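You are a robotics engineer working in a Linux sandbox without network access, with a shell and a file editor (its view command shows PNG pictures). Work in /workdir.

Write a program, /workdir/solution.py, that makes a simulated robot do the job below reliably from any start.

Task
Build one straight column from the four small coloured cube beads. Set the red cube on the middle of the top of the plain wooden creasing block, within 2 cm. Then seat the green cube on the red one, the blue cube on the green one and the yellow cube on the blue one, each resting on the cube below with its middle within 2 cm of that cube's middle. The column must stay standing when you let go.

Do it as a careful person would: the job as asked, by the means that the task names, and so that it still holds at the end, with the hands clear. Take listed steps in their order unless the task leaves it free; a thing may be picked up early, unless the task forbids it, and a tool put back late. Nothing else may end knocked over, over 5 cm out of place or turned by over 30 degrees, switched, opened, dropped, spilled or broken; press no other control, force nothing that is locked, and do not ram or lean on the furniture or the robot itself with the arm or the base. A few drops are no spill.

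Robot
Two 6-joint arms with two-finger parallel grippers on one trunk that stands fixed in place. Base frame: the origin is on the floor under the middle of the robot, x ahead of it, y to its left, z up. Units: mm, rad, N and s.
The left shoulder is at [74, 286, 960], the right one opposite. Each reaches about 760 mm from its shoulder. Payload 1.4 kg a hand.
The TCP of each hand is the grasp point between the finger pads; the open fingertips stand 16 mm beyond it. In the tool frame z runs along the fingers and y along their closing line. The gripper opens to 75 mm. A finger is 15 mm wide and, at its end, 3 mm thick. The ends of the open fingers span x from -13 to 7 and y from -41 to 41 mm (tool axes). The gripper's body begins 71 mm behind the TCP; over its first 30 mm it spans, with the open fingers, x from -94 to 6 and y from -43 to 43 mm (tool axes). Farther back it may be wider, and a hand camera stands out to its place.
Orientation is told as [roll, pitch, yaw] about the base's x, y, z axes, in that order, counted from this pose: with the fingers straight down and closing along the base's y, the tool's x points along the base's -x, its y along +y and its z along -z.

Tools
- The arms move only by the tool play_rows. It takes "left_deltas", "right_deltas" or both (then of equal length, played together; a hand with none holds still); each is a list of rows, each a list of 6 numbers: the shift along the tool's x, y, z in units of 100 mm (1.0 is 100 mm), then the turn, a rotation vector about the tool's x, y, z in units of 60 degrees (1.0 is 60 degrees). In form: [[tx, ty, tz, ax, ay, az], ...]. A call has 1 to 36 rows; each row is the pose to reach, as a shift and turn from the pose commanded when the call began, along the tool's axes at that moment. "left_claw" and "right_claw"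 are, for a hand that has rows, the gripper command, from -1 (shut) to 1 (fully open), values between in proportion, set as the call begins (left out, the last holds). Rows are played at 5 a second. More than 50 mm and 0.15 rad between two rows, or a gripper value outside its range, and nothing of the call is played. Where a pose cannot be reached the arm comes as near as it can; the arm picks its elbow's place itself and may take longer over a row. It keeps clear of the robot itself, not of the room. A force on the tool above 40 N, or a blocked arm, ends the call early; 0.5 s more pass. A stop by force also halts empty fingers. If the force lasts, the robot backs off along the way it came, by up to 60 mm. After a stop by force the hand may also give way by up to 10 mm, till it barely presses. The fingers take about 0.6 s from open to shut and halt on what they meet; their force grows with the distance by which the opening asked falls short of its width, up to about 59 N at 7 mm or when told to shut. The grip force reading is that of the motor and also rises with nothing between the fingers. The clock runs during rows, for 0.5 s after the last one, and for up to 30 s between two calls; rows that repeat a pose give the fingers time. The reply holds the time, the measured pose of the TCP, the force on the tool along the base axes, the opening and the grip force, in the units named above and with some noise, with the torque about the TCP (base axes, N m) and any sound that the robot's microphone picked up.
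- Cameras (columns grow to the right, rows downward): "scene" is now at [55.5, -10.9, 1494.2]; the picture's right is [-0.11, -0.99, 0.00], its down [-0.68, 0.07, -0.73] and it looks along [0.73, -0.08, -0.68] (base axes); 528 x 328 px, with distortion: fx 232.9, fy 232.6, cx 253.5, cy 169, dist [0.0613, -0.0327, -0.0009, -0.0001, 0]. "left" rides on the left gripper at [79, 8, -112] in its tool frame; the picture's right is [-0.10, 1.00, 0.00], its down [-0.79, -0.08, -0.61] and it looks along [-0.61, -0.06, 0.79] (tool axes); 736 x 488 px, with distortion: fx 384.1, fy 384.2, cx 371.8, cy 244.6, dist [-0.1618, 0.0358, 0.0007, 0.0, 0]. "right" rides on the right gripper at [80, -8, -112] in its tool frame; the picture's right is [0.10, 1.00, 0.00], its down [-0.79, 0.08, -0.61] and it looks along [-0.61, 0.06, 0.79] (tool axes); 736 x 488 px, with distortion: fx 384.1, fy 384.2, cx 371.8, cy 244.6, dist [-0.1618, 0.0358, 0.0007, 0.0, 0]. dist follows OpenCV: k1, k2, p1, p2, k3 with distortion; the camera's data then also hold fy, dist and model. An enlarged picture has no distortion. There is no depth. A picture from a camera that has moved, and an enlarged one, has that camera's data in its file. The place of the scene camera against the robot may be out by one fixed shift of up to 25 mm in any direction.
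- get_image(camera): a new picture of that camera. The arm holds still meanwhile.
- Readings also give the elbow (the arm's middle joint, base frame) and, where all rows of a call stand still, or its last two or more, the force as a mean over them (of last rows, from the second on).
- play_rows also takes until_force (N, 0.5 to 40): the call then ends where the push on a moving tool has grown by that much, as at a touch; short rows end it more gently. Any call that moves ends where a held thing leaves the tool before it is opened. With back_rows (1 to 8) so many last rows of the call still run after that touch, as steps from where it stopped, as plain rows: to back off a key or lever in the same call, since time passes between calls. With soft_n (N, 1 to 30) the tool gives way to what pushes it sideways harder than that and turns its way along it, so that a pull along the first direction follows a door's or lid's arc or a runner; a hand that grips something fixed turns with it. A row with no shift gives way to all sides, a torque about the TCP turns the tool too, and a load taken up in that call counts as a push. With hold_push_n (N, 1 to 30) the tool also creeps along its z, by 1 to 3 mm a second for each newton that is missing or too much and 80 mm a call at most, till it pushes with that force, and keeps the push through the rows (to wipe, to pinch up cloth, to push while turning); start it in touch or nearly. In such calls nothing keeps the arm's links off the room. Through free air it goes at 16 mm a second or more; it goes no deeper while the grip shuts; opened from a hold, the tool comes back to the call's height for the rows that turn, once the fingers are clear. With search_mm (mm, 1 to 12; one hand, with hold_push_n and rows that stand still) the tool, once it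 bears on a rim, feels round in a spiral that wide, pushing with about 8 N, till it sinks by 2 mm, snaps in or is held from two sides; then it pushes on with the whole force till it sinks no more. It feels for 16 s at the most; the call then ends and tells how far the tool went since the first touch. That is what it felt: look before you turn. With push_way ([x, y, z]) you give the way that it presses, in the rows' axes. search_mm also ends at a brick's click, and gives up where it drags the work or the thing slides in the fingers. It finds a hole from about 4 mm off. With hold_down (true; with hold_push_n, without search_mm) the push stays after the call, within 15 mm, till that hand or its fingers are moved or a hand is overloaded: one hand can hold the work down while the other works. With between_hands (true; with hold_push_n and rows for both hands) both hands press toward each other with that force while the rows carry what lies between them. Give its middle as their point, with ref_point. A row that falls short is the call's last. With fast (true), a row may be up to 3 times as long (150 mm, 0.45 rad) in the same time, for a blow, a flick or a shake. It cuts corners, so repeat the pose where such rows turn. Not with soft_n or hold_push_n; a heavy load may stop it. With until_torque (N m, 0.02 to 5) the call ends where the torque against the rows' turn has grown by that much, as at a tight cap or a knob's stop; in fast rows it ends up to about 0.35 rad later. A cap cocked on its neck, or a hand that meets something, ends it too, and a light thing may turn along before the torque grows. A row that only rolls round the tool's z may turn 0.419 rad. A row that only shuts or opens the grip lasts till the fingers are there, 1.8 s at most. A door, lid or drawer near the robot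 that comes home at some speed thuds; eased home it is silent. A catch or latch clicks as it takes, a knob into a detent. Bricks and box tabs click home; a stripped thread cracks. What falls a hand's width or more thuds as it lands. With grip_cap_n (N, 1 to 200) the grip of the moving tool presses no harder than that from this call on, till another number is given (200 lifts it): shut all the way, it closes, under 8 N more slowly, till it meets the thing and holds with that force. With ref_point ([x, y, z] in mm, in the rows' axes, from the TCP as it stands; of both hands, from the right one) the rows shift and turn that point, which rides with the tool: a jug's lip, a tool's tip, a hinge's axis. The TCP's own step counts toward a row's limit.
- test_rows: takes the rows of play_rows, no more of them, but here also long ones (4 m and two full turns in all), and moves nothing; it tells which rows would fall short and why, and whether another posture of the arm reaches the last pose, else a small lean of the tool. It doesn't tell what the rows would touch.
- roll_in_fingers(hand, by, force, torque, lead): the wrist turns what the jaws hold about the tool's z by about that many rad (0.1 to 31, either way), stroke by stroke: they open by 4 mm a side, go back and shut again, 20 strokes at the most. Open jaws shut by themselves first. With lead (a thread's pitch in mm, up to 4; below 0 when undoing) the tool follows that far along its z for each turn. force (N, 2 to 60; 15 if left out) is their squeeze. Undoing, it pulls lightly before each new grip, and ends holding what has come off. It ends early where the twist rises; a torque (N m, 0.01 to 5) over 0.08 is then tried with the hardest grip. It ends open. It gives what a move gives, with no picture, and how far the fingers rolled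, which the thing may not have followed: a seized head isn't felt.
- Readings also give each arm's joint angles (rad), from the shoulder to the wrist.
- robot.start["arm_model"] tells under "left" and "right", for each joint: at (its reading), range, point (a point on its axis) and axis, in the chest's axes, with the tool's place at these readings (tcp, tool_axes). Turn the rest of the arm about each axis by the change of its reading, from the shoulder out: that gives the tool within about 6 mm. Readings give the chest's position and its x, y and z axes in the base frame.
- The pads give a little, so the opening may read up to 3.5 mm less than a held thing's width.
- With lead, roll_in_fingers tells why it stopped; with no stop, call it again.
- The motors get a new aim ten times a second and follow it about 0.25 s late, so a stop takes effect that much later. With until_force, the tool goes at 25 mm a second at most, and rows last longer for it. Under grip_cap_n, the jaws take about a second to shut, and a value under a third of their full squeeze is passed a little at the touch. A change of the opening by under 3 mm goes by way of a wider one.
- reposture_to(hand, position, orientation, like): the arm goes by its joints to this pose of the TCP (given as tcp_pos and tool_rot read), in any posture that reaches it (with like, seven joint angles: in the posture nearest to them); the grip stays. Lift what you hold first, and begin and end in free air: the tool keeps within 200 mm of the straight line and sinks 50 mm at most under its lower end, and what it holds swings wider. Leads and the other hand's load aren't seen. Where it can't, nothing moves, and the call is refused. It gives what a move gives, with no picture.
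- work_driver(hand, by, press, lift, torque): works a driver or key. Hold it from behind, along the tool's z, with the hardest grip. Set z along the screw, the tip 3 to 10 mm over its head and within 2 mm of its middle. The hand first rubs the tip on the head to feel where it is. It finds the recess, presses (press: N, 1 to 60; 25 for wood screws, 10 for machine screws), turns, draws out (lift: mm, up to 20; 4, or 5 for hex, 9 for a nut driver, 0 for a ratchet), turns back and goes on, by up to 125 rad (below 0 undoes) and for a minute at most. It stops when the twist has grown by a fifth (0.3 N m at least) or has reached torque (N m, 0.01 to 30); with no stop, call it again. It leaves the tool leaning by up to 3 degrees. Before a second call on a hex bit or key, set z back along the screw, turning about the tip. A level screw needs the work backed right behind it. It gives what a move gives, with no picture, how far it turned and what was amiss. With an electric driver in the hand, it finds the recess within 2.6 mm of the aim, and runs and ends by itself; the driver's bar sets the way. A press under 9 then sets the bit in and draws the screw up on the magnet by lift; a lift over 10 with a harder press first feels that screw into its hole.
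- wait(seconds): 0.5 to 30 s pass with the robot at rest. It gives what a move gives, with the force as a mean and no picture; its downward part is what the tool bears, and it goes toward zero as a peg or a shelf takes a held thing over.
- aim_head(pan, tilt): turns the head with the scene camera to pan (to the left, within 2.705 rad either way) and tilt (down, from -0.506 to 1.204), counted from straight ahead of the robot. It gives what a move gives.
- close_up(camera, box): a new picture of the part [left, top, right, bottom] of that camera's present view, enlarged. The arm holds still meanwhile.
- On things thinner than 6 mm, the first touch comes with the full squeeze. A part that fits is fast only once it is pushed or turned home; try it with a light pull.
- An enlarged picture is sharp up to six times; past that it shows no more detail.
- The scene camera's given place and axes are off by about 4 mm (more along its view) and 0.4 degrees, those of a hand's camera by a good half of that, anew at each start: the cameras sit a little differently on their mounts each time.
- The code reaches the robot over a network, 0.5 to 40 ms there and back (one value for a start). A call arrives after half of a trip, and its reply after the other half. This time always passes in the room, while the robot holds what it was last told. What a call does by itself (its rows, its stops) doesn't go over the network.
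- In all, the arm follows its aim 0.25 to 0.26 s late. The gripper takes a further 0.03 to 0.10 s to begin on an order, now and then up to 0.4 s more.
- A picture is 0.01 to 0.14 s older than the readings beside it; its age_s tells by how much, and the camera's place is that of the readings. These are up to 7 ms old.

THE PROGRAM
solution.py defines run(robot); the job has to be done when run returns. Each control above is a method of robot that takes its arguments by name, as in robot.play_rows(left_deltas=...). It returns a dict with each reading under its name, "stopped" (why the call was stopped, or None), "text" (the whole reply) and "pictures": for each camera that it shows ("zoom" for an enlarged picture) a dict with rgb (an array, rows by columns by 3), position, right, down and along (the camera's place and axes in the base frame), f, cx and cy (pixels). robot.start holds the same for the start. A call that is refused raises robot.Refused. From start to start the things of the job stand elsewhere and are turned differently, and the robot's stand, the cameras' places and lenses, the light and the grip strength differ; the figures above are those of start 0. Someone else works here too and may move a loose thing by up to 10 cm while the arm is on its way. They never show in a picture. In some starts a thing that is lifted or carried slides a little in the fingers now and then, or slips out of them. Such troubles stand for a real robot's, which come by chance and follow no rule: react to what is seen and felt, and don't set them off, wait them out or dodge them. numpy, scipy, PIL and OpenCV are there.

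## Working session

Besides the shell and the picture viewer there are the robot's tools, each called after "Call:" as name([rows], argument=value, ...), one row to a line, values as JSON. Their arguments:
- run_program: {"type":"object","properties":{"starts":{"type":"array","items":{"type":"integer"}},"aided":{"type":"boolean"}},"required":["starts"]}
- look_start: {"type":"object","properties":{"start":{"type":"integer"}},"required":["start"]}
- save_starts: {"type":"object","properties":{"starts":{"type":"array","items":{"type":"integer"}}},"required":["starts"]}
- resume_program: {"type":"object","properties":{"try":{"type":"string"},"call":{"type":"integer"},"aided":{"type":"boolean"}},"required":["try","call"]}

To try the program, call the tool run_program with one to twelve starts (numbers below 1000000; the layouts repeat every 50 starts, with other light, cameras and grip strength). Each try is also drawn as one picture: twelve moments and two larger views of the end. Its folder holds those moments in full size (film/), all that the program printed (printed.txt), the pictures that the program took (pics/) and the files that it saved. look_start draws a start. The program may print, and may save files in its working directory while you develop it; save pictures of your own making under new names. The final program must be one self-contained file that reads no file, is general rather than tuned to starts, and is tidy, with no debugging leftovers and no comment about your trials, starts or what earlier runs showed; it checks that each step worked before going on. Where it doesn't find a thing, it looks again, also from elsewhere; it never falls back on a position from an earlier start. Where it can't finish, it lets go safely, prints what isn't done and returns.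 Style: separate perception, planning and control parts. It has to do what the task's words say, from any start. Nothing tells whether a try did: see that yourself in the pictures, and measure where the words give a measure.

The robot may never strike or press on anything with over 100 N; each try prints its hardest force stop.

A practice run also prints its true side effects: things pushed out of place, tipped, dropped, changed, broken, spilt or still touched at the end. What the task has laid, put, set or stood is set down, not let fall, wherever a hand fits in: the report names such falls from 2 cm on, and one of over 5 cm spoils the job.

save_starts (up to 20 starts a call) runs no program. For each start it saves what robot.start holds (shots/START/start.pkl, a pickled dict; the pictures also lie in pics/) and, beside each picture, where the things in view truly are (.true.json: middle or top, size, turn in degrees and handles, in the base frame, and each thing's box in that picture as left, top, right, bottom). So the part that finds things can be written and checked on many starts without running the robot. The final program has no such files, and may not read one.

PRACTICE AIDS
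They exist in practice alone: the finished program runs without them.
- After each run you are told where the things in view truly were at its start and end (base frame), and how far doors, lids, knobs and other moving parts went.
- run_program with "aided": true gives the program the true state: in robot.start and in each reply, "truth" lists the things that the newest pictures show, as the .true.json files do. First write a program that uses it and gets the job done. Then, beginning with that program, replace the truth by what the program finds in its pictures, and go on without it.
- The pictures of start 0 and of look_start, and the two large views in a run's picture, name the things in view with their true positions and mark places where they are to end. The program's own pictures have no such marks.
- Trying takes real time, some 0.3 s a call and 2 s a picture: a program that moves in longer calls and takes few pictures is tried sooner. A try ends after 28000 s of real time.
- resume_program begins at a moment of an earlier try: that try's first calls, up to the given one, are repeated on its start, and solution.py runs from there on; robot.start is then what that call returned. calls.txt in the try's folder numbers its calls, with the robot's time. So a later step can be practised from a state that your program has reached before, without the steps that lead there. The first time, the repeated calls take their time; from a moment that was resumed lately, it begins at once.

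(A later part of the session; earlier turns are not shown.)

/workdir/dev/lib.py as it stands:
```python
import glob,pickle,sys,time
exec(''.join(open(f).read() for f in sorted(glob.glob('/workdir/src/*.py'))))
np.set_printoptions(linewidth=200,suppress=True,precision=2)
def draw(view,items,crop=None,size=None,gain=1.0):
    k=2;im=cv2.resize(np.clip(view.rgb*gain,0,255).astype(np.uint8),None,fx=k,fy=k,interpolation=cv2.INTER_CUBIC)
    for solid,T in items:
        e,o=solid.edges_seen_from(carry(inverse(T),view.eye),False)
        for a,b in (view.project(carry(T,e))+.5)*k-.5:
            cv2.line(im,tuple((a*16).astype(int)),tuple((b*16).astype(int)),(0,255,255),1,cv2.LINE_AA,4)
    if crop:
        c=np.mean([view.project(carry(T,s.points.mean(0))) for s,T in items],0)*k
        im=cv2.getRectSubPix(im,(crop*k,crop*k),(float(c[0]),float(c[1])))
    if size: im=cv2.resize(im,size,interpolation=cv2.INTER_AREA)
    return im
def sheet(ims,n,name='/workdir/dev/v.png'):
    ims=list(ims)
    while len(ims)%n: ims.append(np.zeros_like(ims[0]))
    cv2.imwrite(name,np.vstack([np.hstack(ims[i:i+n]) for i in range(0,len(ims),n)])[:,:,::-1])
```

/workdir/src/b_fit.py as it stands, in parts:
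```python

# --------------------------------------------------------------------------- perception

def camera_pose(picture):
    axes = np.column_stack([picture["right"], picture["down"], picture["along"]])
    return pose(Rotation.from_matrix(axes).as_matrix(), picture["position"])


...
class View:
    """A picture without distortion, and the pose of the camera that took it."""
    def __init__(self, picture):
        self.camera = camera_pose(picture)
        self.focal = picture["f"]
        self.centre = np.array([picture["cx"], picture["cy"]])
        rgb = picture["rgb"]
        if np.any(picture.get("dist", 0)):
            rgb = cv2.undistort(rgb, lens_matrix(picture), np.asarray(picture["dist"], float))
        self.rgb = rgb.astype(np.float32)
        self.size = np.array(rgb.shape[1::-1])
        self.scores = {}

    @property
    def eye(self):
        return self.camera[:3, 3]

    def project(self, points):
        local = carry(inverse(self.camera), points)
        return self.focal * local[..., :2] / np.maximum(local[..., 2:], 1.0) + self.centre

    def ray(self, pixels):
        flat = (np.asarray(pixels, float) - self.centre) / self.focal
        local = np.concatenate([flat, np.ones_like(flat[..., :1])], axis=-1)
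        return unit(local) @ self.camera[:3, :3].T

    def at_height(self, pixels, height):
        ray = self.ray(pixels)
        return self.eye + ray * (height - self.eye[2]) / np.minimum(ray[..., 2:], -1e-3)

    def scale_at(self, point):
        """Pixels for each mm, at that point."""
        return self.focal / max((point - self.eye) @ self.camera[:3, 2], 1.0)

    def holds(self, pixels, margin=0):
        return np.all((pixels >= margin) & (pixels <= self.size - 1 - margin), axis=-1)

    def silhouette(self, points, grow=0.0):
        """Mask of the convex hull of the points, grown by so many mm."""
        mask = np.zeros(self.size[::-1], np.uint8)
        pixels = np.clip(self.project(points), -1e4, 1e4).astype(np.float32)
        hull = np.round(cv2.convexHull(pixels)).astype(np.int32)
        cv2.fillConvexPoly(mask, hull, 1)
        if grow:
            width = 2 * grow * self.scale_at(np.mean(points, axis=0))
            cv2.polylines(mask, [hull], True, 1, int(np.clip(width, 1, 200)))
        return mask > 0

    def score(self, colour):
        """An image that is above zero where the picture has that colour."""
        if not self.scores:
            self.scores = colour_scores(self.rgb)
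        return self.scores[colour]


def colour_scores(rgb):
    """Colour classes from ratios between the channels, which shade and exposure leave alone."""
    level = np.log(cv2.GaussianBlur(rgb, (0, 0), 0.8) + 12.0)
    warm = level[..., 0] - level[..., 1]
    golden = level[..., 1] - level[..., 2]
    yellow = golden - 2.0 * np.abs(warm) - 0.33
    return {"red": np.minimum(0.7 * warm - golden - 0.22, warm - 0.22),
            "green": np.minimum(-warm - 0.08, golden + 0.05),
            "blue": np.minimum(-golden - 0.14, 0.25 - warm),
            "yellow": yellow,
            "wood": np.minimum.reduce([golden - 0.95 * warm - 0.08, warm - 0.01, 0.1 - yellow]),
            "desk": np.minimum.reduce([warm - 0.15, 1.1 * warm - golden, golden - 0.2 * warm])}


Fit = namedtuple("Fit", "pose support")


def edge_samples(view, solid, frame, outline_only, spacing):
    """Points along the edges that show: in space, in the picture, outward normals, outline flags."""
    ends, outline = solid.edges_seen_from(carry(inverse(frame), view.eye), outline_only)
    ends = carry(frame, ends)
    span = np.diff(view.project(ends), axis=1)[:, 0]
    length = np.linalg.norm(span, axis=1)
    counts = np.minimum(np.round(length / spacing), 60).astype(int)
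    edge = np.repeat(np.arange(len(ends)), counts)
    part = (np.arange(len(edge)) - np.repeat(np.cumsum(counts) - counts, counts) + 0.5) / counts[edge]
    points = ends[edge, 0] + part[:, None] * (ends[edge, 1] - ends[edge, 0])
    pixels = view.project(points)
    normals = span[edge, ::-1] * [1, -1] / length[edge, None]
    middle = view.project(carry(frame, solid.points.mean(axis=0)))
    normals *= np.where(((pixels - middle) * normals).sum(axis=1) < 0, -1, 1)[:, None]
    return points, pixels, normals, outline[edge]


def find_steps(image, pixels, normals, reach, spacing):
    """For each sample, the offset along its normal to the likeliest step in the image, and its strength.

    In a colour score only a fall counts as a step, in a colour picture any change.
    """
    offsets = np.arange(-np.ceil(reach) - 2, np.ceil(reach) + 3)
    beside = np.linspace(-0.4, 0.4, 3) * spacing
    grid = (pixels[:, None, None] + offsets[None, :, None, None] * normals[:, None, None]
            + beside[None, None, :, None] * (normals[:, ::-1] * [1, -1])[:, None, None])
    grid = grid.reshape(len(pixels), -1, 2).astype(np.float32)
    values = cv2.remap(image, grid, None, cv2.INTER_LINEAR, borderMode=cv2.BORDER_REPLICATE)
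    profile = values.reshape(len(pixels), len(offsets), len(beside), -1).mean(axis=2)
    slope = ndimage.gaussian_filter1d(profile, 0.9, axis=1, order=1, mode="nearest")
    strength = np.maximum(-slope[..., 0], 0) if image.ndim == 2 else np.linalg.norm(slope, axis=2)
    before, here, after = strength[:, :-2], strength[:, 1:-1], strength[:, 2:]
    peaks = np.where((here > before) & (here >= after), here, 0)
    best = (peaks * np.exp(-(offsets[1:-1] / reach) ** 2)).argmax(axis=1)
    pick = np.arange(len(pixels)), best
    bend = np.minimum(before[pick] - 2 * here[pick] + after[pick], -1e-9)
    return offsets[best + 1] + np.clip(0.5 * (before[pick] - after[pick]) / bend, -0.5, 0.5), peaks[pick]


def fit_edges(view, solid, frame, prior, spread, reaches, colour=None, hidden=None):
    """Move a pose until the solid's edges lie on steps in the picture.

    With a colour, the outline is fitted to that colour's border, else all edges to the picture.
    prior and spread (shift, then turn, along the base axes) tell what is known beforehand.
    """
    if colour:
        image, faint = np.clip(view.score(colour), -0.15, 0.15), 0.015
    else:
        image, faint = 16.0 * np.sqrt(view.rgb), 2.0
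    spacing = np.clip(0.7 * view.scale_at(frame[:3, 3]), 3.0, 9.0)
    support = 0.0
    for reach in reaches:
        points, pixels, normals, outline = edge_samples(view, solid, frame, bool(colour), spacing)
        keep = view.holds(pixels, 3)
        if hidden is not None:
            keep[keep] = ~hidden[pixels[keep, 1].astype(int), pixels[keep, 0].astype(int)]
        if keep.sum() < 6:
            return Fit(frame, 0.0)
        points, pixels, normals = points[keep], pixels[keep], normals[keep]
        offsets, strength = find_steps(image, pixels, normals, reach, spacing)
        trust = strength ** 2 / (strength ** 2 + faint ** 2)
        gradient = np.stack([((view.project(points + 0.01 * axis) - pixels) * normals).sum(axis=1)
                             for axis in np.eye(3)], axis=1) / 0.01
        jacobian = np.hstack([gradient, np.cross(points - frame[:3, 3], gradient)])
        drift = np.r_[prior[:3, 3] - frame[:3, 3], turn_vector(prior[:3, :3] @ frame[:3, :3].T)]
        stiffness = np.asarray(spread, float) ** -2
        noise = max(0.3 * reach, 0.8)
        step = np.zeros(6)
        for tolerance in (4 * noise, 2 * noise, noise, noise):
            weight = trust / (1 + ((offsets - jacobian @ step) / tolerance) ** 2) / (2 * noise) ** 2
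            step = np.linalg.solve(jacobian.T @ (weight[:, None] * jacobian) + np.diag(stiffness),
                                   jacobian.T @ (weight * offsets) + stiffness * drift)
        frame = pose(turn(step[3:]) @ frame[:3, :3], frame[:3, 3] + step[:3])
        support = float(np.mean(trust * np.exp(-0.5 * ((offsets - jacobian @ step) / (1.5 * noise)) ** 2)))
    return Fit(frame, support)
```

```bash
cd /workdir && cat > src/a_head.py <<'EOF'
"""Stack the red, green, blue and yellow beads on the middle of the creasing block.

Perception  finds the beads, the block and the obstacles with the scene camera, and
            measures poses close up by fitting solid models to hand camera pictures.
Planning    chooses the hand, its heading and its lean for each carry.
Control     steers by the hand camera, because the arms are soft and their readings coarse.

Lengths are in mm and angles in rad. A pose is a 4 x 4 matrix. A hand is told by its grip
frame: the tool's axes, set midway between the lowest corners of the two fingers.
"""
from collections import namedtuple

import cv2
import numpy as np
from scipy import ndimage
from scipy.spatial import ConvexHull, cKDTree
from scipy.spatial.transform import Rotation

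ORDER = ("red", "green", "blue", "yellow")
SIDES = ("left", "right")
BEAD_SIZE = 12.0
BLOCK_HEIGHT = 24.0
DESK_HEIGHT = 740.0
WORK_AREA = np.array([(x, y, DESK_HEIGHT) for x in (230.0, 830.0) for y in (-450.0, 390.0)])
FULL_GAP = 75.0
WORKING_GAP = 30.0
FINGERTIP = np.array([6.0, 0.0, 16.0])      # the origin of the grip frame, seen from the TCP
FINGERS_DOWN = np.diag([-1.0, 1.0, -1.0])
UP = np.array([0.0, 0.0, 1.0])


# ============================================================================= geometry

def pose(rotation=None, position=(0.0, 0.0, 0.0)):
    matrix = np.eye(4)
    if rotation is not None:
        matrix[:3, :3] = rotation
    matrix[:3, 3] = position
    return matrix


def inverse(frame):
    return pose(frame[:3, :3].T, -frame[:3, :3].T @ frame[:3, 3])


def carry(frame, points):
    return np.asarray(points, float) @ frame[:3, :3].T + frame[:3, 3]


def shifted(frame, shift):
    return pose(frame[:3, :3], frame[:3, 3] + shift)


def stacked(frame, height):
    """The same pose, moved along its own z."""
    return shifted(frame, height * frame[:3, 2])


def turn(vector):
    return Rotation.from_rotvec(vector).as_matrix()


def turn_vector(rotation):
    return Rotation.from_matrix(rotation).as_rotvec()


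def blend(start, end, part):
    swing = turn_vector(end[:3, :3] @ start[:3, :3].T)
    return pose(turn(part * swing) @ start[:3, :3], start[:3, 3] + part * (end[:3, 3] - start[:3, 3]))


def upright(position, heading):
    return pose(turn(UP * heading), position)


def heading_of(frame):
    return np.arctan2(frame[1, 0], frame[0, 0])


def leaning(lean):
    """The axes of a hand that points down and, by that angle, ahead."""
    return turn([0.0, -lean, 0.0]) @ FINGERS_DOWN


def wrapped(angle, period=2 * np.pi):
    return (angle + period / 2) % period - period / 2


def unit(vector):
    return vector / np.linalg.norm(vector, axis=-1, keepdims=True)


class Solid:
    """A body of convex parts, kept as its edges and the normals of the two faces along each."""

    def __init__(self, *parts):
        ends, faces = [], []
        for hull in map(ConvexHull, parts):
            normals = hull.equations[:, :3]
            for index, (corners, neighbours) in enumerate(zip(hull.simplices, hull.neighbors)):
                for k, other in enumerate(neighbours):
                    if other > index and normals[index] @ normals[other] < 0.9999:
                        ends.append(hull.points[np.delete(corners, k)])
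                        faces.append(normals[[index, other]])
        self.parts = [np.array(part, float) for part in parts]
        self.points = np.vstack(self.parts)
        self.ends = np.array(ends)
        self.faces = np.array(faces)
        self.sharp = (self.faces[:, 0] * self.faces[:, 1]).sum(axis=1) < 0.8

    def edges_seen_from(self, eye, outline_only):
        """The ends of the edges that show, and for each a direction out of the body."""
        front = np.einsum("efk,ek->ef", self.faces, eye - self.ends[:, 0]) > 0
        outline = front[:, 0] != front[:, 1]
        seen = outline if outline_only else outline | (front[:, 0] & self.sharp)
        return self.ends[seen], self.faces[seen].sum(axis=1)

    def skin(self, spacing=3.0):
        """Points spread along all edges."""
        counts = np.linalg.norm(self.ends[:, 1] - self.ends[:, 0], axis=1) // spacing + 2
        return np.vstack([np.linspace(a, b, int(n)) for (a, b), n in zip(self.ends, counts)])


def bead_solid(radius=2.0, chamfer=1.2):
    """A cube with rounded upright edges and a chamfer round its top and its bottom."""
    half = BEAD_SIZE / 2
    points = []
    for quarter, centre in enumerate([(1, 1), (-1, 1), (-1, -1), (1, -1)]):
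        for angle in (quarter + np.linspace(0, 1, 5)) * np.pi / 2:
            for arc, height in ((radius, half - chamfer), (radius - chamfer, half)):
                x, y = np.multiply(centre, half - radius) + arc * np.array([np.cos(angle), np.sin(angle)])
                points += [(x, y, height), (x, y, -height)]
    return Solid(points)


def block_solid():
    """A bar along x with one sloping flank; the origin is the middle of its flat top."""
    profile = [(20.8, -24.0), (-10.7, -24.0), (-12.5, -23.3), (-13.2, -21.5), (-13.2, -4.5),
               (-12.85, -2.8), (-11.9, -1.3), (-10.4, -0.35), (-8.7, 0.0), (8.7, 0.0),
               (10.3, -0.3), (11.8, -1.2), (12.8, -2.7), (20.8, -21.5)]
    return Solid([(x, y, z) for x in (-42.5, 42.5) for y, z in profile])


def fingers_solid(gap, finger=((0, 0, 0), (0, 2, 0), (-9, 0, 0), (-9, 2, 0),
                               (0, 0, -40), (0, 12, -40), (-50, 0, -40), (-50, 12, -40))):
    """The ends of the two fingers, in the grip frame."""
    return Solid(*[(np.array(finger) + [0, gap / 2, 0]) * [1, side, 1] for side in (-1, 1)])


BEAD = bead_solid()
BLOCK = block_solid()


EOF
python3 - <<'EOF'
s=open('/workdir/src/b_fit.py').read()
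s=s.replace("# --------------------------------------------------------------------------- perception","# =========================================================================== perception")
a=s.index('def colour_scores');b=s.index('Fit = named')
s=s[:a]+'''def colour_levels(rgb, blur=0.8):
    """Red over green, green over blue and the brightness of red, all as logarithms."""
    level = np.log(cv2.GaussianBlur(rgb, (0, 0), blur) + 12.0)
    return level[..., 0] - level[..., 1], level[..., 1] - level[..., 2], level[..., 0]


def colour_scores(rgb):
    """Colour classes from ratios between the channels, which shade and exposure leave alone."""
    warm, golden, bright = colour_levels(rgb)
    desk = np.minimum.reduce([warm - 0.15, 1.1 * warm - golden, golden - 0.2 * warm])
    usual = desk > min(0.0, np.percentile(desk[::8, ::8], 95))
    tan = golden - 0.75 * warm
    yellow = golden - 2.0 * np.abs(warm) - 0.33
    return {"red": np.minimum(0.7 * warm - golden - 0.22, warm - 0.22),
            "green": np.minimum(-warm - 0.08, golden + 0.05),
            "blue": np.minimum(-golden - 0.14, 0.25 - warm),
            "yellow": yellow,
            "wood": np.minimum.reduce([tan - np.median(tan[usual]) - 0.09, warm, golden - 0.12, 0.15 - yellow]),
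            "dark": 0.3 * (np.median(bright[usual]) - bright - 0.6),
            "desk": desk}


'''+s[b:]
a=s.index('def edge_samples');b=s.index('def find_steps')
s=s[:a]+'''def edge_samples(view, solid, frame, outline_only, spacing):
    """Points along the edges that show, their pixels, and the outward normals in the picture."""
    ends, outward = solid.edges_seen_from(carry(inverse(frame), view.eye), outline_only)
    ends = carry(frame, ends)
    span = np.diff(view.project(ends), axis=1)[:, 0]
    length = np.linalg.norm(span, axis=1)
    counts = np.minimum(np.round(length / spacing), 60).astype(int)
    edge = np.repeat(np.arange(len(ends)), counts)
    part = (np.arange(len(edge)) - np.repeat(np.cumsum(counts) - counts, counts) + 0.5) / counts[edge]
    points = ends[edge, 0] + part[:, None] * (ends[edge, 1] - ends[edge, 0])
    pixels = view.project(points)
    normals = span[edge, ::-1] * [1, -1] / length[edge, None]
    beside = view.project(points + 0.1 * outward[edge] @ frame[:3, :3].T) - pixels
    return points, pixels, normals * np.where((beside * normals).sum(axis=1) < 0, -1, 1)[:, None]


'''+s[b:]
s=s.replace("points, pixels, normals, outline = edge_samples","points, pixels, normals = edge_samples")
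a=s.index('    def silhouette');b=s.index('    def score')
s=s[:a]+'''    def silhouette(self, solid, frame, grow=0.0):
        """Mask of a solid at a pose, grown by so many mm."""
        mask = np.zeros(self.size[::-1], np.uint8)
        width = int(np.clip(2 * grow * self.scale_at(frame[:3, 3]), 1, 200))
        for part in solid.parts:
            pixels = np.clip(self.project(carry(frame, part)), -1e4, 1e4).astype(np.float32)
            hull = np.round(cv2.convexHull(pixels)).astype(np.int32)
            cv2.fillConvexPoly(mask, hull, 1)
            cv2.polylines(mask, [hull], True, 1, width)
        return mask > 0

'''+s[b:]
s=s.replace('''        self.scores = {}

''','''        self.scores = {}
        self.tones = 16.0 * np.sqrt(self.rgb)

''').replace("16.0 * np.sqrt(view.rgb), 2.0","view.tones, 2.0")
open('/workdir/src/b_fit.py','w').write(s)
EOF
cat > dev/t6.py <<'EOF'
from lib import *
from scipy.optimize import minimize
data=[]
for d in sorted(glob.glob('runs/008*')):
    log=pickle.load(open(d+'/log.pkl','rb'));st=log[0][1]
    tool=pose(Rotation.from_euler('xyz',st['right_tool_rot']).as_matrix()@FINGERS_DOWN,st['right_tcp_pos'])
    mount=inverse(tool)@camera_pose(st['pictures']['right'])
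    for n,r in log:
        if n=='tips':
            v=View(r['pictures']['zoom']);data.append((v,v.camera@inverse(mount)@pose(None,FINGERTIP)))
sp=[5,5,5,.004,.004,.004]
F=fingers_solid(75)
fits=[]
for v,G in data:
    f=fit_edges(v,F,G,G,sp,[50,30,15,8,5],'dark');fits.append(f.pose)
    print(round(f.support,2),carry(inverse(G),f.pose[:3,3]))
sheet([draw(v,[(F,f)],size=(736,488),gain=1.5) for (v,G),f in zip(data,fits)][::2],3)
# rectify: outline pixels of the fingers onto their planes
v,G=data[0];T=fits[0]
m=(v.score('dark')>0).astype(np.uint8)
for c in cv2.findContours(m,cv2.RETR_EXTERNAL,cv2.CHAIN_APPROX_NONE)[0]:
    if len(c)<300: continue
    p=cv2.approxPolyDP(c,1.0,True)[:,0]
    e=carry(inverse(T),v.eye);r=v.ray(p)@T[:3,:3]
    side=np.sign((e+r*150)[:,1].mean())
    A=e+r*(-e[0]/r[:,:1]);B=e+r*((side*37.5-e[1])/r[:,1:2])
    for a,b,q in zip(A,B,p): print(q,'on x=0',a,'on inner',b)
    print()
EOF
sed -i 's/e,o=solid.edges_seen_from/e,o=solid.edges_seen_from/' dev/lib.py; rm -f dev/v.png; python3 dev/t6.py
```

```text
0.74 [-1.79 -2.5   1.61]
0.6 [-2.24 -2.51  2.4 ]
0.75 [-2.12 -2.44  2.15]
0.65 [-2.37 -2.46  2.52]
0.71 [-2.72 -1.12 -1.06]
0.67 [-2.86 -1.09 -0.88]
0.75 [-2.73 -1.13 -1.11]
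0.71 [-2.74 -1.1  -1.05]
0.66 [ 2.73 -0.2  -0.46]
0.74 [ 2.44 -0.19 -0.16]
0.75 [ 2.6  -0.19 -0.45]
0.65 [ 2.15 -0.11  0.43]
[619 297] on x=0 [ 0.   37.72 -0.34] on inner [ 0.4  37.5  -1.01]
[617 299] on x=0 [ 0.   37.32 -0.95] on inner [-0.33 37.5  -0.4 ]
[601 359] on x=0 [  0.    32.27 -16.61] on inner [-10.61  37.5   -0.89]
[598 485] on x=0 [  0.    27.58 -41.78] on inner [-23.02  37.5  -15.33]
[735 485] on x=0 [  0.    43.86 -39.96] on inner [  9.84  37.5  -51.5 ]
[735 430] on x=0 [  0.    46.73 -29.62] on inner [ 13.5  37.5 -47.3]
[719 415] on x=0 [  0.    45.47 -26.82] on inner [ 11.94  37.5  -42.9 ]
[710 404] on x=0 [  0.    44.88 -24.65] on inner [ 11.19  37.5  -40.04]
[638 298] on x=0 [ 0.   40.55 -0.16] on inner [ 5.07 37.5  -8.77]
[633 295] on x=0 [ 0.   39.96  0.57] on inner [ 4.14 37.5  -6.51]

[ 75 247] on x=0 [  0.   -39.92   0.33] on inner [  5.23 -37.5   -8.59]
[ 64 257] on x=0 [  0.   -40.75  -2.62] on inner [  6.87 -37.5  -14.08]
[  8 323] on x=0 [  0.   -43.67 -19.64] on inner [ 12.07 -37.5  -37.05]
[  0 330] on x=0 [  0.   -44.19 -21.3 ] on inner [ 12.92 -37.5  -39.63]
[  0 485] on x=0 [  0.   -36.43 -48.94] on inner [ -2.58 -37.5  -46.22]
[ 74 485] on x=0 [  0.   -29.07 -48.12] on inner [-26.49 -37.5  -19.9 ]
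[ 77 468] on x=0 [  0.   -29.36 -45.46] on inner [-25.29 -37.5  -17.65]
[ 79 466] on x=0 [  0.   -29.22 -45.12] on inner [-25.85 -37.5  -16.58]
[ 86 464] on x=0 [  0.   -28.57 -44.72] on inner [-28.64 -37.5  -12.93]
[ 93 469] on x=0 [  0.   -27.68 -45.43] on inner [-32.73 -37.5   -9.41]
[ 94 473] on x=0 [  0.   -27.45 -46.04] on inner [-33.87 -37.5   -9.05]
[ 97 476] on x=0 [  0.   -27.04 -46.48] on inner [-35.88 -37.5   -7.49]
[ 94 477] on x=0 [  0.   -27.31 -46.67] on inner [-34.51 -37.5   -9.24]
[ 92 485] on x=0 [  0.   -27.26 -47.91] on inner [-34.8  -37.5  -10.76]
[103 485] on x=0 [  0.   -26.15 -47.79] on inner [-40.61 -37.5   -4.37]
[103 480] on x=0 [  0.   -26.3  -47.02] on inner [-39.75 -37.5   -4.12]
[106 475] on x=0 [  0.   -26.15 -46.22] on inner [-40.56 -37.5   -2.  ]
[122 485] on x=0 [  0.   -24.22 -47.57] on inner [-52.27 -37.5    8.47]
[155 485] on x=0 [  0.   -20.84 -47.2 ] on inner [-79.48 -37.5   38.42]
[145 477] on x=0 [  0.   -22.09 -46.07] on inner [-68.22 -37.5   28.42]
[115 459] on x=0 [  0.   -25.73 -43.57] on inner [-42.93 -37.5    4.73]
[100 455] on x=0 [  0.   -27.43 -43.11] on inner [-33.96 -37.5   -4.69]
[ 96 455] on x=0 [  0.   -27.84 -43.16] on inner [-31.96 -37.5   -7.03]
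[ 82 460] on x=0 [  0.   -29.12 -44.14] on inner [-26.26 -37.5  -14.79]
[ 79 458] on x=0 [  0.   -29.51 -43.85] on inner [-24.67 -37.5  -16.19]
[ 96 311] on x=0 [  0.   -33.71 -15.3 ] on inner [ -9.98 -37.5   -0.34]
[ 92 255] on x=0 [  0.   -37.18  -1.44] on inner [ -0.75 -37.5   -0.17]
[ 91 252] on x=0 [  0.   -37.49  -0.65] on inner [ -0.03 -37.5   -0.6 ]
[ 85 251] on x=0 [  0.   -38.34  -0.52] on inner [  1.91 -37.5   -3.76]
[ 81 247] on x=0 [  0.   -39.12   0.48] on inner [  3.58 -37.5   -5.64]

[677   0] on x=0 [  0.    82.35 154.99] on inner [38.84 37.5   9.33]
[678  17] on x=0 [  0.    79.09 139.82] on inner [37.41 37.5   7.02]
[684  39] on x=0 [  0.    76.5  122.43] on inner [36.2  37.5   2.26]
[685  57] on x=0 [  0.    73.6  109.23] on inner [34.74 37.5  -0.04]
[691  80] on x=0 [ 0.   71.35 94.22] on inner [33.54 37.5  -4.61]
[691  88] on x=0 [ 0.   70.13 89.21] on inner [32.86 37.5  -5.43]
[694  95] on x=0 [ 0.   69.79 85.16] on inner [32.66 37.5  -7.18]
[693 101] on x=0 [ 0.   68.7  81.56] on inner [32.02 37.5  -7.44]
[697 112] on x=0 [ 0.   68.05 75.54] on inner [31.64 37.5  -9.88]
[700 137] on x=0 [ 0.   65.41 62.49] on inner [ 29.99  37.5  -13.29]
[704 155] on x=0 [ 0.   64.04 53.95] on inner [ 29.08  37.5  -16.25]
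[706 158] on x=0 [ 0.   64.09 52.64] on inner [ 29.11  37.5  -17.14]
[705 163] on x=0 [ 0.  63.3 50.3] on inner [ 28.58  37.5  -17.31]
[710 184] on x=0 [ 0.   61.92 41.33] on inner [ 27.61  37.5  -20.72]
[711 195] on x=0 [ 0.   60.94 36.83] on inner [ 26.89  37.5  -22.01]
[714 204] on x=0 [ 0.   60.56 33.35] on inner [ 26.61  37.5  -23.65]
[713 206] on x=0 [ 0.   60.17 32.53] on inner [ 26.32  37.5  -23.56]
[716 216] on x=0 [ 0.   59.72 28.81] on inner [ 25.97  37.5  -25.26]
[718 234] on x=0 [ 0.   58.34 22.31] on inner [ 24.89  37.5  -27.38]
[723 254] on x=0 [ 0.   57.37 15.6 ] on inner [ 24.1   37.5  -30.37]
[725 272] on x=0 [ 0.   56.14  9.85] on inner [ 23.06  37.5  -32.39]
[727 277] on x=0 [ 0.   56.05  8.35] on inner [ 22.98  37.5  -33.28]
[735 324] on x=0 [ 0.   53.58 -4.99] on inner [ 20.77  37.5  -38.95]
[735   0] on x=0 [  0.    99.7  160.82] on inner [ 44.94  37.5  -11.17]
```

View /workdir/dev/v.png

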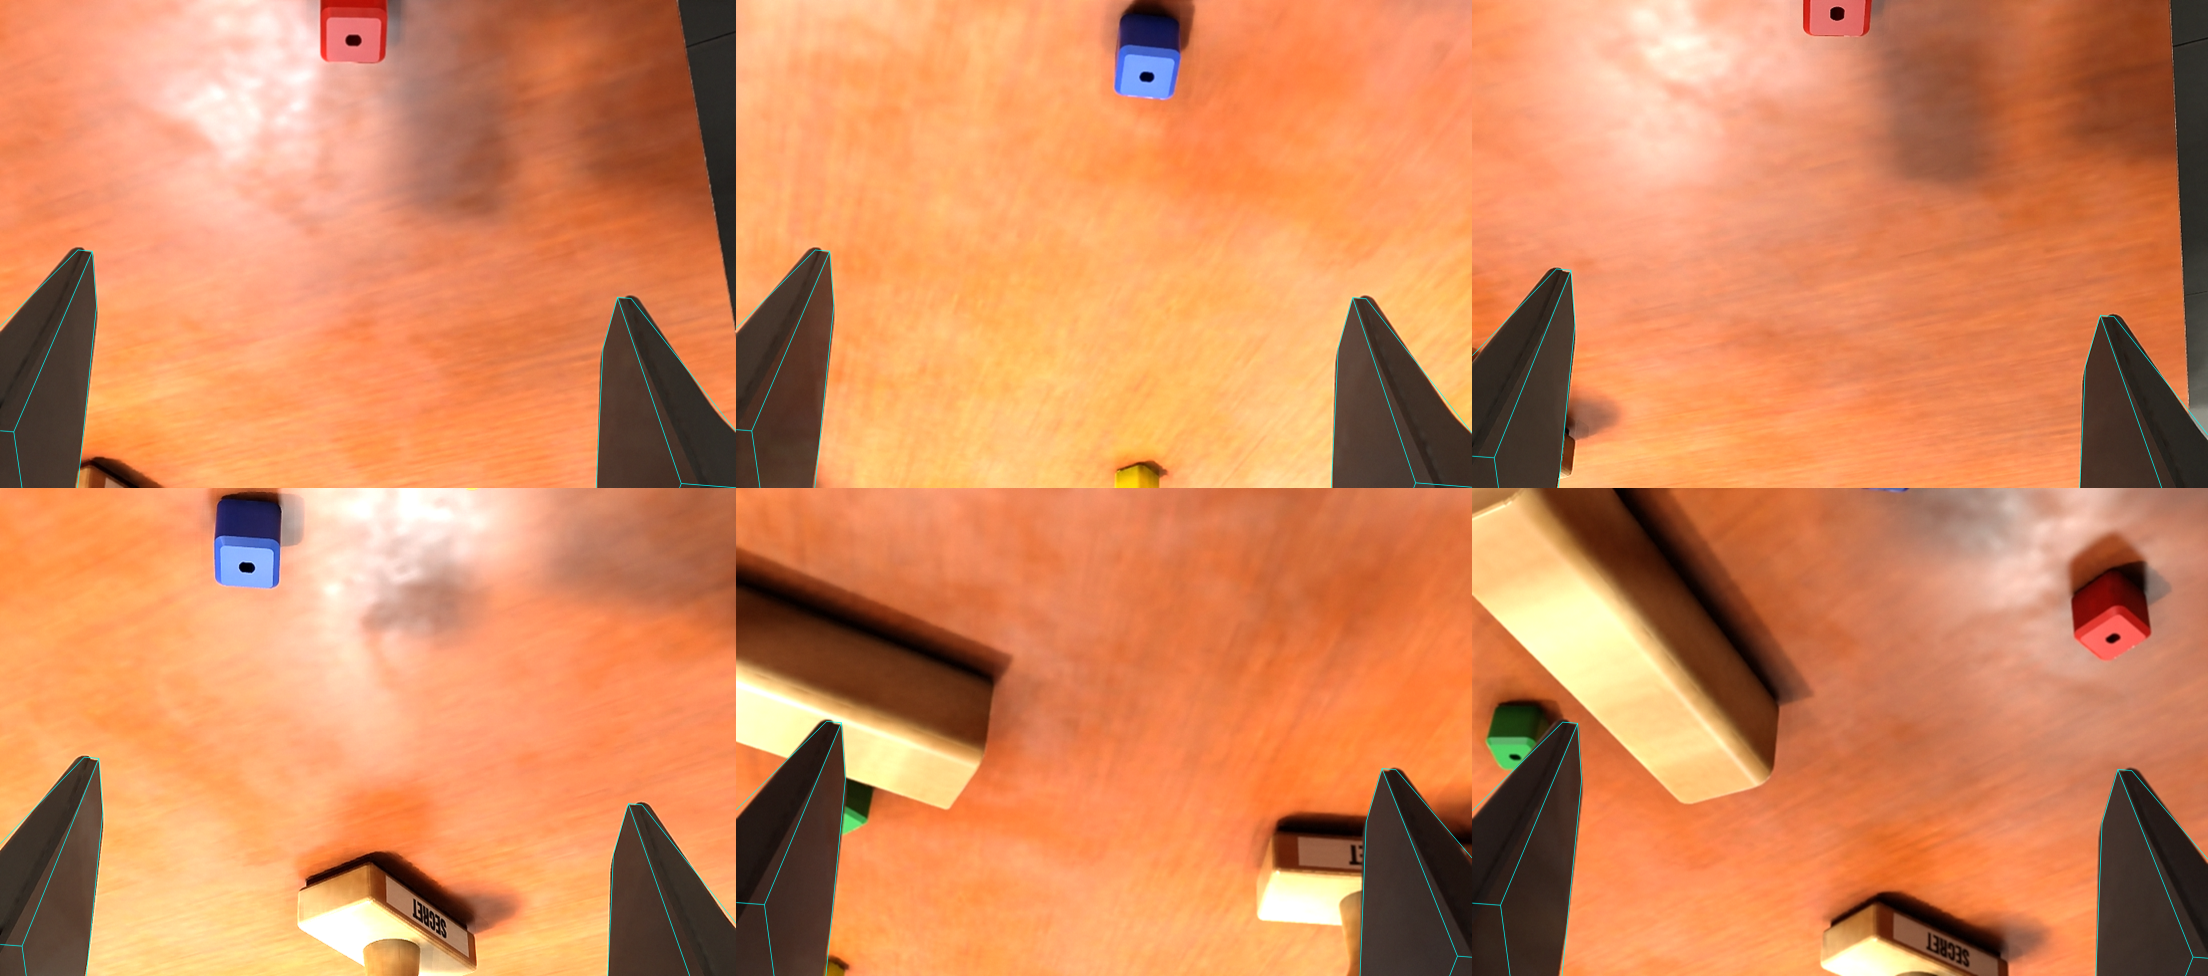

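```bash
cd /workdir && cat >> dev/t6.py <<'EOF'
def mk(p):
    a,b,c,d,e=p
    return fingers_solid(75,((0,0,-a),(0,b,0),(-c,0,-a),(-c,b,0),(0,0,-40),(0,d,-40),(-e,0,-40),(-e,d,-40)))
def ev(p,show=False):
    S=mk(p);out=[]
    for (v,G),f in zip(data,fits):
        hid=np.zeros(v.size[::-1],bool);row=int(v.project(carry(f,[0,0,-22]))[1]);hid[row:]=True
        g=fit_edges(v,S,f,G,sp,[6,4,3],'dark',hid);g=fit_edges(v,S,g.pose,G,sp,[3,2.5,2.5],None,hid);out.append(g.support)
        if show: print(round(g.support,2),carry(inverse(G),g.pose[:3,3]))
    return -np.mean(out)
r=minimize(ev,[.5,2.8,10.2,10,47],method='Nelder-Mead',options=dict(maxfev=120,initial_simplex=np.array([.5,2.8,10.2,10,47])+np.vstack([np.zeros(5),np.diag([.4,.3,1,1,3])])))
print('RES',r.x,r.fun);ev(r.x,True)
EOF
python3 dev/t6.py | sed -n '/RES/,$p'
```

```text
RES [-0.44  2.61 11.18  9.7  52.2 ] -0.840725991183521
0.84 [-1.25 -2.46  1.18]
0.84 [-1.57 -2.46  1.83]
0.85 [-1.56 -2.43  1.72]
0.81 [-1.77 -2.43  2.02]
0.86 [-2.2  -1.13 -1.59]
0.86 [-2.34 -1.12 -1.38]
0.85 [-2.2  -1.13 -1.58]
0.87 [-2.19 -1.13 -1.58]
0.84 [ 3.01 -0.19 -0.83]
0.84 [ 2.91 -0.17 -0.64]
0.83 [ 3.   -0.17 -0.82]
0.8 [ 2.6  -0.12  0.01]
```

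```bash
cd /workdir && python3 - <<'EOF'
s=open('/workdir/src/a_head.py').read()
a=s.index('def fingers_solid')
s=s[:a]+'''def fingers_solid(gap):
    """The ends of the two fingers, in the grip frame."""
    finger = np.array([(0, 0, 0), (0, 2.6, -0.4), (-11.2, 0, 0), (-11.2, 2.6, -0.4),
                       (0, 0, -40), (0, 9.7, -40), (-52, 0, -40), (-52, 9.7, -40)])
    return Solid(*[(finger + [0, gap / 2, 0]) * [1, side, 1] for side in (-1, 1)])


BEAD = bead_solid()
BEAD_LIES = [BEAD, Solid(BEAD.points[:, [2, 1, 0]]), Solid(BEAD.points[:, [0, 2, 1]])]
BLOCK = block_solid()


'''
open('/workdir/src/a_head.py','w').write(s)
s=open('/workdir/src/b_fit.py').read()
s=s.replace('Fit = namedtuple("Fit", "pose support")','Fit = namedtuple("Fit", "solid pose support")')
s=s.replace("return Fit(frame, 0.0)","return Fit(solid, frame, 0.0)").replace("return Fit(frame, support)","return Fit(solid, frame, support)")
s=s.rstrip()+"\n\n\n"
open('/workdir/src/b_fit.py','w').write(s)
EOF
cat > src/c_find.py <<'EOF'
def slide_onto_colour(view, solid, frame, colour, hidden, reach):
    """Shift a pose across the line of sight, by up to reach mm, to where that colour fills its outline."""
    shrink = 4
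    inside = cv2.resize(view.silhouette(solid, frame).astype(np.float32), None, fx=1 / shrink, fy=1 / shrink)
    if inside.sum() < 4:
        return frame
    scale = view.scale_at(frame[:3, 3])
    rim = cv2.dilate(inside, np.ones((9, 9))) - inside
    evidence = np.clip(view.score(colour), -0.08, 0.08) * ~hidden
    evidence = cv2.resize(evidence.astype(np.float32), inside.shape[::-1], interpolation=cv2.INTER_AREA)
    margin = int(reach * scale / shrink) + 1
    match = cv2.matchTemplate(np.pad(evidence, margin), inside - rim, cv2.TM_CCORR)
    rows, columns = np.indices(match.shape) - margin
    match = (match - match.min()) * (1 - 0.1 * (rows ** 2 + columns ** 2) / margin ** 2)
    best = np.unravel_index(match.argmax(), match.shape)
    return shifted(frame, view.camera[:3, :2] @ [columns[best], rows[best]] * shrink / scale)


def fit_solid(view, colour, guesses, shift, tilt, swivel, hidden=None):
    """The best fit from several (solid, pose) guesses, each good to about shift, tilt and swivel."""
    hidden = np.zeros(view.size[::-1], bool) if hidden is None else hidden
    spread = [shift, shift, shift, tilt, tilt, swivel]
    fits = []
    for solid, guess in guesses:
        start = slide_onto_colour(view, solid, guess, colour, hidden, 3 * shift)
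        rough = fit_edges(view, solid, start, guess, spread, [22, 14, 8, 5], colour, hidden)
        fine = fit_edges(view, solid, rough.pose, guess, spread, [7, 5, 3, 2.5, 2.5], None, hidden)
        shown = view.silhouette(solid, fine.pose) & ~hidden
        coloured = (view.score(colour)[shown] > -0.03).mean() if shown.any() else 0.0
        fits.append(fine._replace(support=fine.support * min(1.0, coloured / 0.5)))
    return max(fits, key=lambda fit: fit.support)


def fit_fingertips(view, grip, gap):
    """Where the fingers really show, given the grip frame that the camera's data suggest."""
    fingers = fingers_solid(gap)
    spread = [4.0, 4.0, 4.0, 0.002, 0.002, 0.002]
    rough = fit_edges(view, fingers, grip, grip, spread, [50, 30, 15, 8, 5], "dark")
    hidden = np.zeros(view.size[::-1], bool)
    hidden[int(view.project(carry(rough.pose, [0, 0, -22]))[1]):] = True
    return fit_edges(view, fingers, rough.pose, grip, spread, [5, 4, 3, 2.5, 2.5], None, hidden)


def stitch(pictures, focal=900.0):
    """Join enlarged pictures of a camera at rest into one picture."""
    spans = focal * np.array([[(np.array(corner) - [p["cx"], p["cy"]]) / p["f"]
                               for corner in ((0, 0), np.array(p["rgb"].shape[1::-1]) - 1)] for p in pictures])
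    low, high = spans[:, 0].min(axis=0), spans[:, 1].max(axis=0)
    size = tuple((high - low).astype(int))
    rgb = np.zeros((size[1], size[0], 3), np.uint8)
    for picture in pictures:
        k = focal / picture["f"]
        warp = np.array([[k, 0, -low[0] - k * picture["cx"]], [0, k, -low[1] - k * picture["cy"]]])
        cv2.warpAffine(picture["rgb"], warp, size, dst=rgb, borderMode=cv2.BORDER_TRANSPARENT)
    return dict(pictures[0], rgb=rgb, f=focal, cx=-low[0], cy=-low[1])


def in_work_area(point, margin=40.0):
    low, high = WORK_AREA.min(axis=0) - margin, WORK_AREA.max(axis=0) + margin
    return bool(np.all((point[:2] > low[:2]) & (point[:2] < high[:2])))


def spot_beads(view, colour):
    """Pixels of the patches that could be the bead of that colour, the likeliest first."""
    count, labels, stats, centres = cv2.connectedComponentsWithStats((view.score(colour) > 0).astype(np.uint8))
    ground = (view.score("desk") > -0.12) | (view.score("wood") > 0)
    found = []
    for index in range(1, count):
        point = view.at_height(centres[index], DESK_HEIGHT + BEAD_SIZE / 2)
        side = BEAD_SIZE * view.scale_at(point)
        fill = stats[index, 4] / (side ** 2 * np.abs(view.ray(centres[index])).sum())
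        if not (in_work_area(point) and 0.15 < fill < 1.8 and stats[index, 2:4].max() < 2.2 * side):
            continue
        patch = (labels == index).astype(np.uint8)
        near, far = (cv2.dilate(patch, np.ones((int(k * side) | 1,) * 2)) > 0 for k in (0.6, 1.6))
        quality = min(fill, 1 / fill) * ground[far & ~near].mean() ** 3
        found.append((quality, tuple(centres[index])))
    return [np.array(centre) for quality, centre in sorted(found, reverse=True) if quality > 0.06]


def fit_on_plane(view, solid, starts, reaches):
    """The best of several fits in which the solid stays upright and at its height."""
    spread = [5.0, 5.0, 0.01, 1e-4, 1e-4, 0.2]
    return max((fit_edges(view, solid, start, start, spread, reaches) for start in starts),
               key=lambda fit: fit.support)


def settle_bead(view, pixel, height):
    """The pose of a distant bead that shows at that pixel and has its middle at that height."""
    point = view.at_height(pixel, height)
    cube = bead_solid(1.4, 0.01)
    return fit_on_plane(view, cube, [upright(point, heading) for heading in np.radians(np.arange(0, 90, 15))],
                        [2.5, 2, 1.5]).pose


def find_block(view, cell=2.0):
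    """The pose of the creasing block, or None: the best bar of wood colour, then fitted by its edges."""
    low, high = WORK_AREA.min(axis=0), WORK_AREA.max(axis=0)
    grid = np.stack(np.meshgrid(np.arange(low[0], high[0], cell), np.arange(low[1], high[1], cell),
                                [DESK_HEIGHT + BLOCK_HEIGHT / 2], indexing="ij"), axis=-1)[:, :, 0]
    wood = cv2.remap(np.clip(view.score("wood") / 0.05, -1, 1), view.project(grid).astype(np.float32),
                     None, cv2.INTER_LINEAR)
    x, y = np.meshgrid(*[np.arange(-60, 61, cell)] * 2, indexing="ij")
    headings = np.radians(np.arange(0, 180, 10))
    answers = []
    for heading in headings:
        along, across = x * np.cos(heading) + y * np.sin(heading), y * np.cos(heading) - x * np.sin(heading)
        beyond = np.maximum(np.abs(along) - 43, np.abs(across) - 17)
        bar, rim = beyond < 0, (beyond > 4) & (beyond < 14)
        answers.append(cv2.filter2D(wood, -1, bar / bar.sum() - rim / rim.sum()))
    answers = np.array(answers)
    best, best_merit = None, 0.0
    for _ in range(3):
        k, i, j = np.unravel_index(answers.argmax(), answers.shape)
        starts = [upright(grid[i, j], headings[k] + flip) @ pose(None, [along, -3.0, BLOCK_HEIGHT / 2])
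                  for flip in (0, np.pi) for along in (-4, 4)]
        fit = fit_on_plane(view, BLOCK, starts, [7, 5, 3, 2, 2])
        merit = fit.support * answers[k, i, j]
        if merit > max(best_merit, 0.5):
            best, best_merit = fit.pose, merit
        answers[:, np.linalg.norm(grid - grid[i, j], axis=-1) < 40] = 0
    return best


def split_desk(view):
    """Masks of the bare desk top, which is smooth and of the desk's colour, and of what stands on it."""
    warm, golden, bright = colour_levels(view.rgb, 1.0)
    channels = np.dstack([warm, golden, 0.35 * bright])
    slope = np.sqrt((cv2.Sobel(channels, -1, 1, 0) ** 2 + cv2.Sobel(channels, -1, 0, 1) ** 2).sum(axis=2)) / 8
    smooth = cv2.morphologyEx((slope < 0.04).astype(np.uint8), cv2.MORPH_OPEN, np.ones((3, 3)))
    count, labels, stats, _ = cv2.connectedComponentsWithStats(smooth, connectivity=4)
    panels = [labels == index for index in range(1, count) if stats[index, 4] > 15000]
    panels = [panel for panel in panels if (view.score("desk")[panel] > 0).mean() > 0.5]
    brightest = max((np.median(bright[panel]) for panel in panels), default=0.0)
    bare, top = np.zeros_like(smooth), np.zeros_like(smooth)
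    for panel in panels:
        if np.median(bright[panel]) > brightest - 0.6:
            bare[panel] = 1
            cv2.fillConvexPoly(top, cv2.convexHull(cv2.findNonZero(panel.astype(np.uint8))), 1)
    clutter = cv2.morphologyEx(1 - bare, cv2.MORPH_OPEN, cv2.getStructuringElement(cv2.MORPH_ELLIPSE, (13, 13)))
    top = cv2.morphologyEx(top, cv2.MORPH_CLOSE, np.ones((21, 21)))
    return (top > 0) & (clutter == 0), (cv2.erode(top, np.ones((7, 7))) > 0) & (clutter > 0)


def map_desk(view, known, cell=5.0):
    """Points that fill all that may stand on the desk besides the known things, and points on bare desk.

    Seen from one place, a thing may reach as high as its outline lets it.
    """
    bare, clutter = split_desk(view)
    explained = np.zeros_like(clutter)
    for solid, frame in known:
        explained |= view.silhouette(solid, frame, grow=7.0)
    low, high = WORK_AREA.min(axis=0) - 40, WORK_AREA.max(axis=0) + 40
    grid = np.stack(np.meshgrid(np.arange(low[0], high[0], cell), np.arange(low[1], high[1], cell),
                                DESK_HEIGHT + np.arange(0, 170, cell), indexing="ij"), axis=-1)
    pixels = np.round(view.project(grid)).astype(int)
    shown = view.holds(pixels)
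    column, row = np.moveaxis(np.clip(pixels, 0, view.size - 1), -1, 0)
    unknown = cv2.morphologyEx((clutter & ~explained).astype(np.uint8), cv2.MORPH_OPEN, np.ones((7, 7))) > 0
    # A thing may be wider than its foot, so the outline is widened before it is followed upward.
    widened = cv2.dilate(clutter.astype(np.uint8), np.ones((7, 7))) > 0
    upheld = np.logical_and.accumulate(widened[row, column] & shown, axis=2)
    return grid[upheld & unknown[row, column]], grid[:, :, 0][(bare[row, column] & shown)[:, :, 0]]


EOF
cat > dev/t7.py <<'EOF'
from lib import *
ims=[]
for d in sorted(glob.glob(sys.argv[1]))[:]:
    log=pickle.load(open(d+'/log.pkl','rb'))
    t0=time.time()
    v=View(stitch([r['pictures']['zoom'] for n,r in log if n=='tile']))
    s=int(d.split('start')[1]);T=__import__('json').load(open(f'shots/{s}/pics/000_scene.true.json'))['things']
    T2=dict(log)['scene']['truth'];T2=T2['things'] if isinstance(T2,dict) else T2
    T=T+T2
    B=find_block(v);tb=[t for t in T if t['name']=='creasing block'][0]
    true=upright(np.array(tb['centre'])+[0,0,12],np.radians(tb['yaw'])+np.pi)@pose(None,[0,-3.8,0])
    txt=f"{s} block {(B[:2,3]-true[:2,3]).round()} {np.degrees(wrapped(heading_of(B)-heading_of(true))):.0f}" if B is not None else f'{s} NO BLOCK'
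    known=[(BLOCK,B)]
    for c in ORDER:
        px=spot_beads(v,c)
        if not px: txt+=f' | {c} NONE';continue
        P=settle_bead(v,px[0],746);known.append((BEAD,P))
        b=min([t for t in T if t['name']=='bead'],key=lambda t:np.linalg.norm(P[:3,3]-t['centre']))
        txt+=f" | {len(px)} {(P[:2,3]-b['centre'][:2]).round()} {np.degrees(wrapped(heading_of(P)-np.radians(b['yaw']),np.pi/2)):.0f}"
    pts,free=map_desk(v,known)
    print(txt,'%.1fs'%(time.time()-t0))
    H=np.zeros((150,200,3),np.uint8);ij=lambda p:(((880-p[:,0])/5).astype(int),((450-p[:,1])/5).astype(int))
    H[ij(free)]=(60,60,60)
    pts=pts[np.argsort(pts[:,2])];H[ij(pts)]=cv2.applyColorMap(((pts[:,2]-740)*1.5).astype(np.uint8)[:,None],cv2.COLORMAP_JET)[:,0,::-1]
    for so,P in known: H[ij(carry(P,so.skin()))]=255
    ims+=[draw(v,known,size=(600,340)),cv2.resize(H,(450,340),interpolation=cv2.INTER_NEAREST)[:,:]]
ims=[np.hstack(ims[i:i+2]) for i in range(0,len(ims),2)]
sheet(ims[:12],2)
EOF
rm -f dev/v.png; python3 dev/t7.py 'runs/007*'
```

```text
14 block [  2. -15.] 0 | 34 [-1. -7.] 3 | 2 [  5. -10.] -2 | 2 [ -1. -15.] 2 | 1 [  1. -10.] -1 1.5s
15 block [5. 1.] 0 | 4 [4. 4.] -1 | 2 [5. 4.] 6 | 1 [ 4. -2.] 2 | 1 [ 5. -0.] -5 1.5s
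21 block [  4. -18.] 1 | 2 [  2. -12.] 4 | 2 [  6. -13.] -14 | 2 [  7. -19.] -2 | 1 [  9. -19.] -1 1.0s
22 block [ 8. -5.] 0 | 7 [ 5. -1.] 6 | 2 [11. -3.] -1 | 2 [ 7. -9.] 10 | 2 [12. -3.] -1 1.1s
23 block [-8. -8.] -0 | 11 [-7. -4.] -4 | 2 [73. 82.] 19 | 1 [-7. -7.] 4 | 1 [-6. -9.] 1 1.5s
29 block [4. 5.] 0 | 6 [5. 6.] 1 | 2 [36. 21.] 29 | 2 [7. 1.] -3 | 2 [6. 6.] 2 1.5s
30 block [ -4. -14.] -1 | 6 [ -2. -15.] 7 | 2 [ 38. -69.] -38 | 1 [ -6. -16.] -1 | 1 [ -2. -19.] 1 1.3s
33 block [16. 19.] -179 | 7 [15. 16.] -2 | 2 [16. 19.] -4 | 2 [14. 17.] 1 | 1 [17. 15.] -1 1.5s
36 block [-4. -5.] 1 | 2 [-3. -7.] -6 | 2 [ 47. -62.] 34 | 2 [ -2. -12.] 1 | 2 [-2. -7.] 0 1.8s
39 block [4. 5.] 0 | 9 [7. 2.] -0 | 2 [6. 2.] -2 | 2 [ 6. -0.] 6 | 1 [10.  0.] 7 1.5s
4 block [ 3. 10.] 0 | 4 [2. 9.] 4 | 2 [ 32. -28.] -26 | 2 [1. 7.] -2 | 1 [2. 6.] -5 1.7s
9 block [27. 12.] -1 | 4 [26. 16.] -2 | 3 [27. 17.] 4 | 2 [23. 13.] 1 | 1 [29. 12.] 0 1.4s
```

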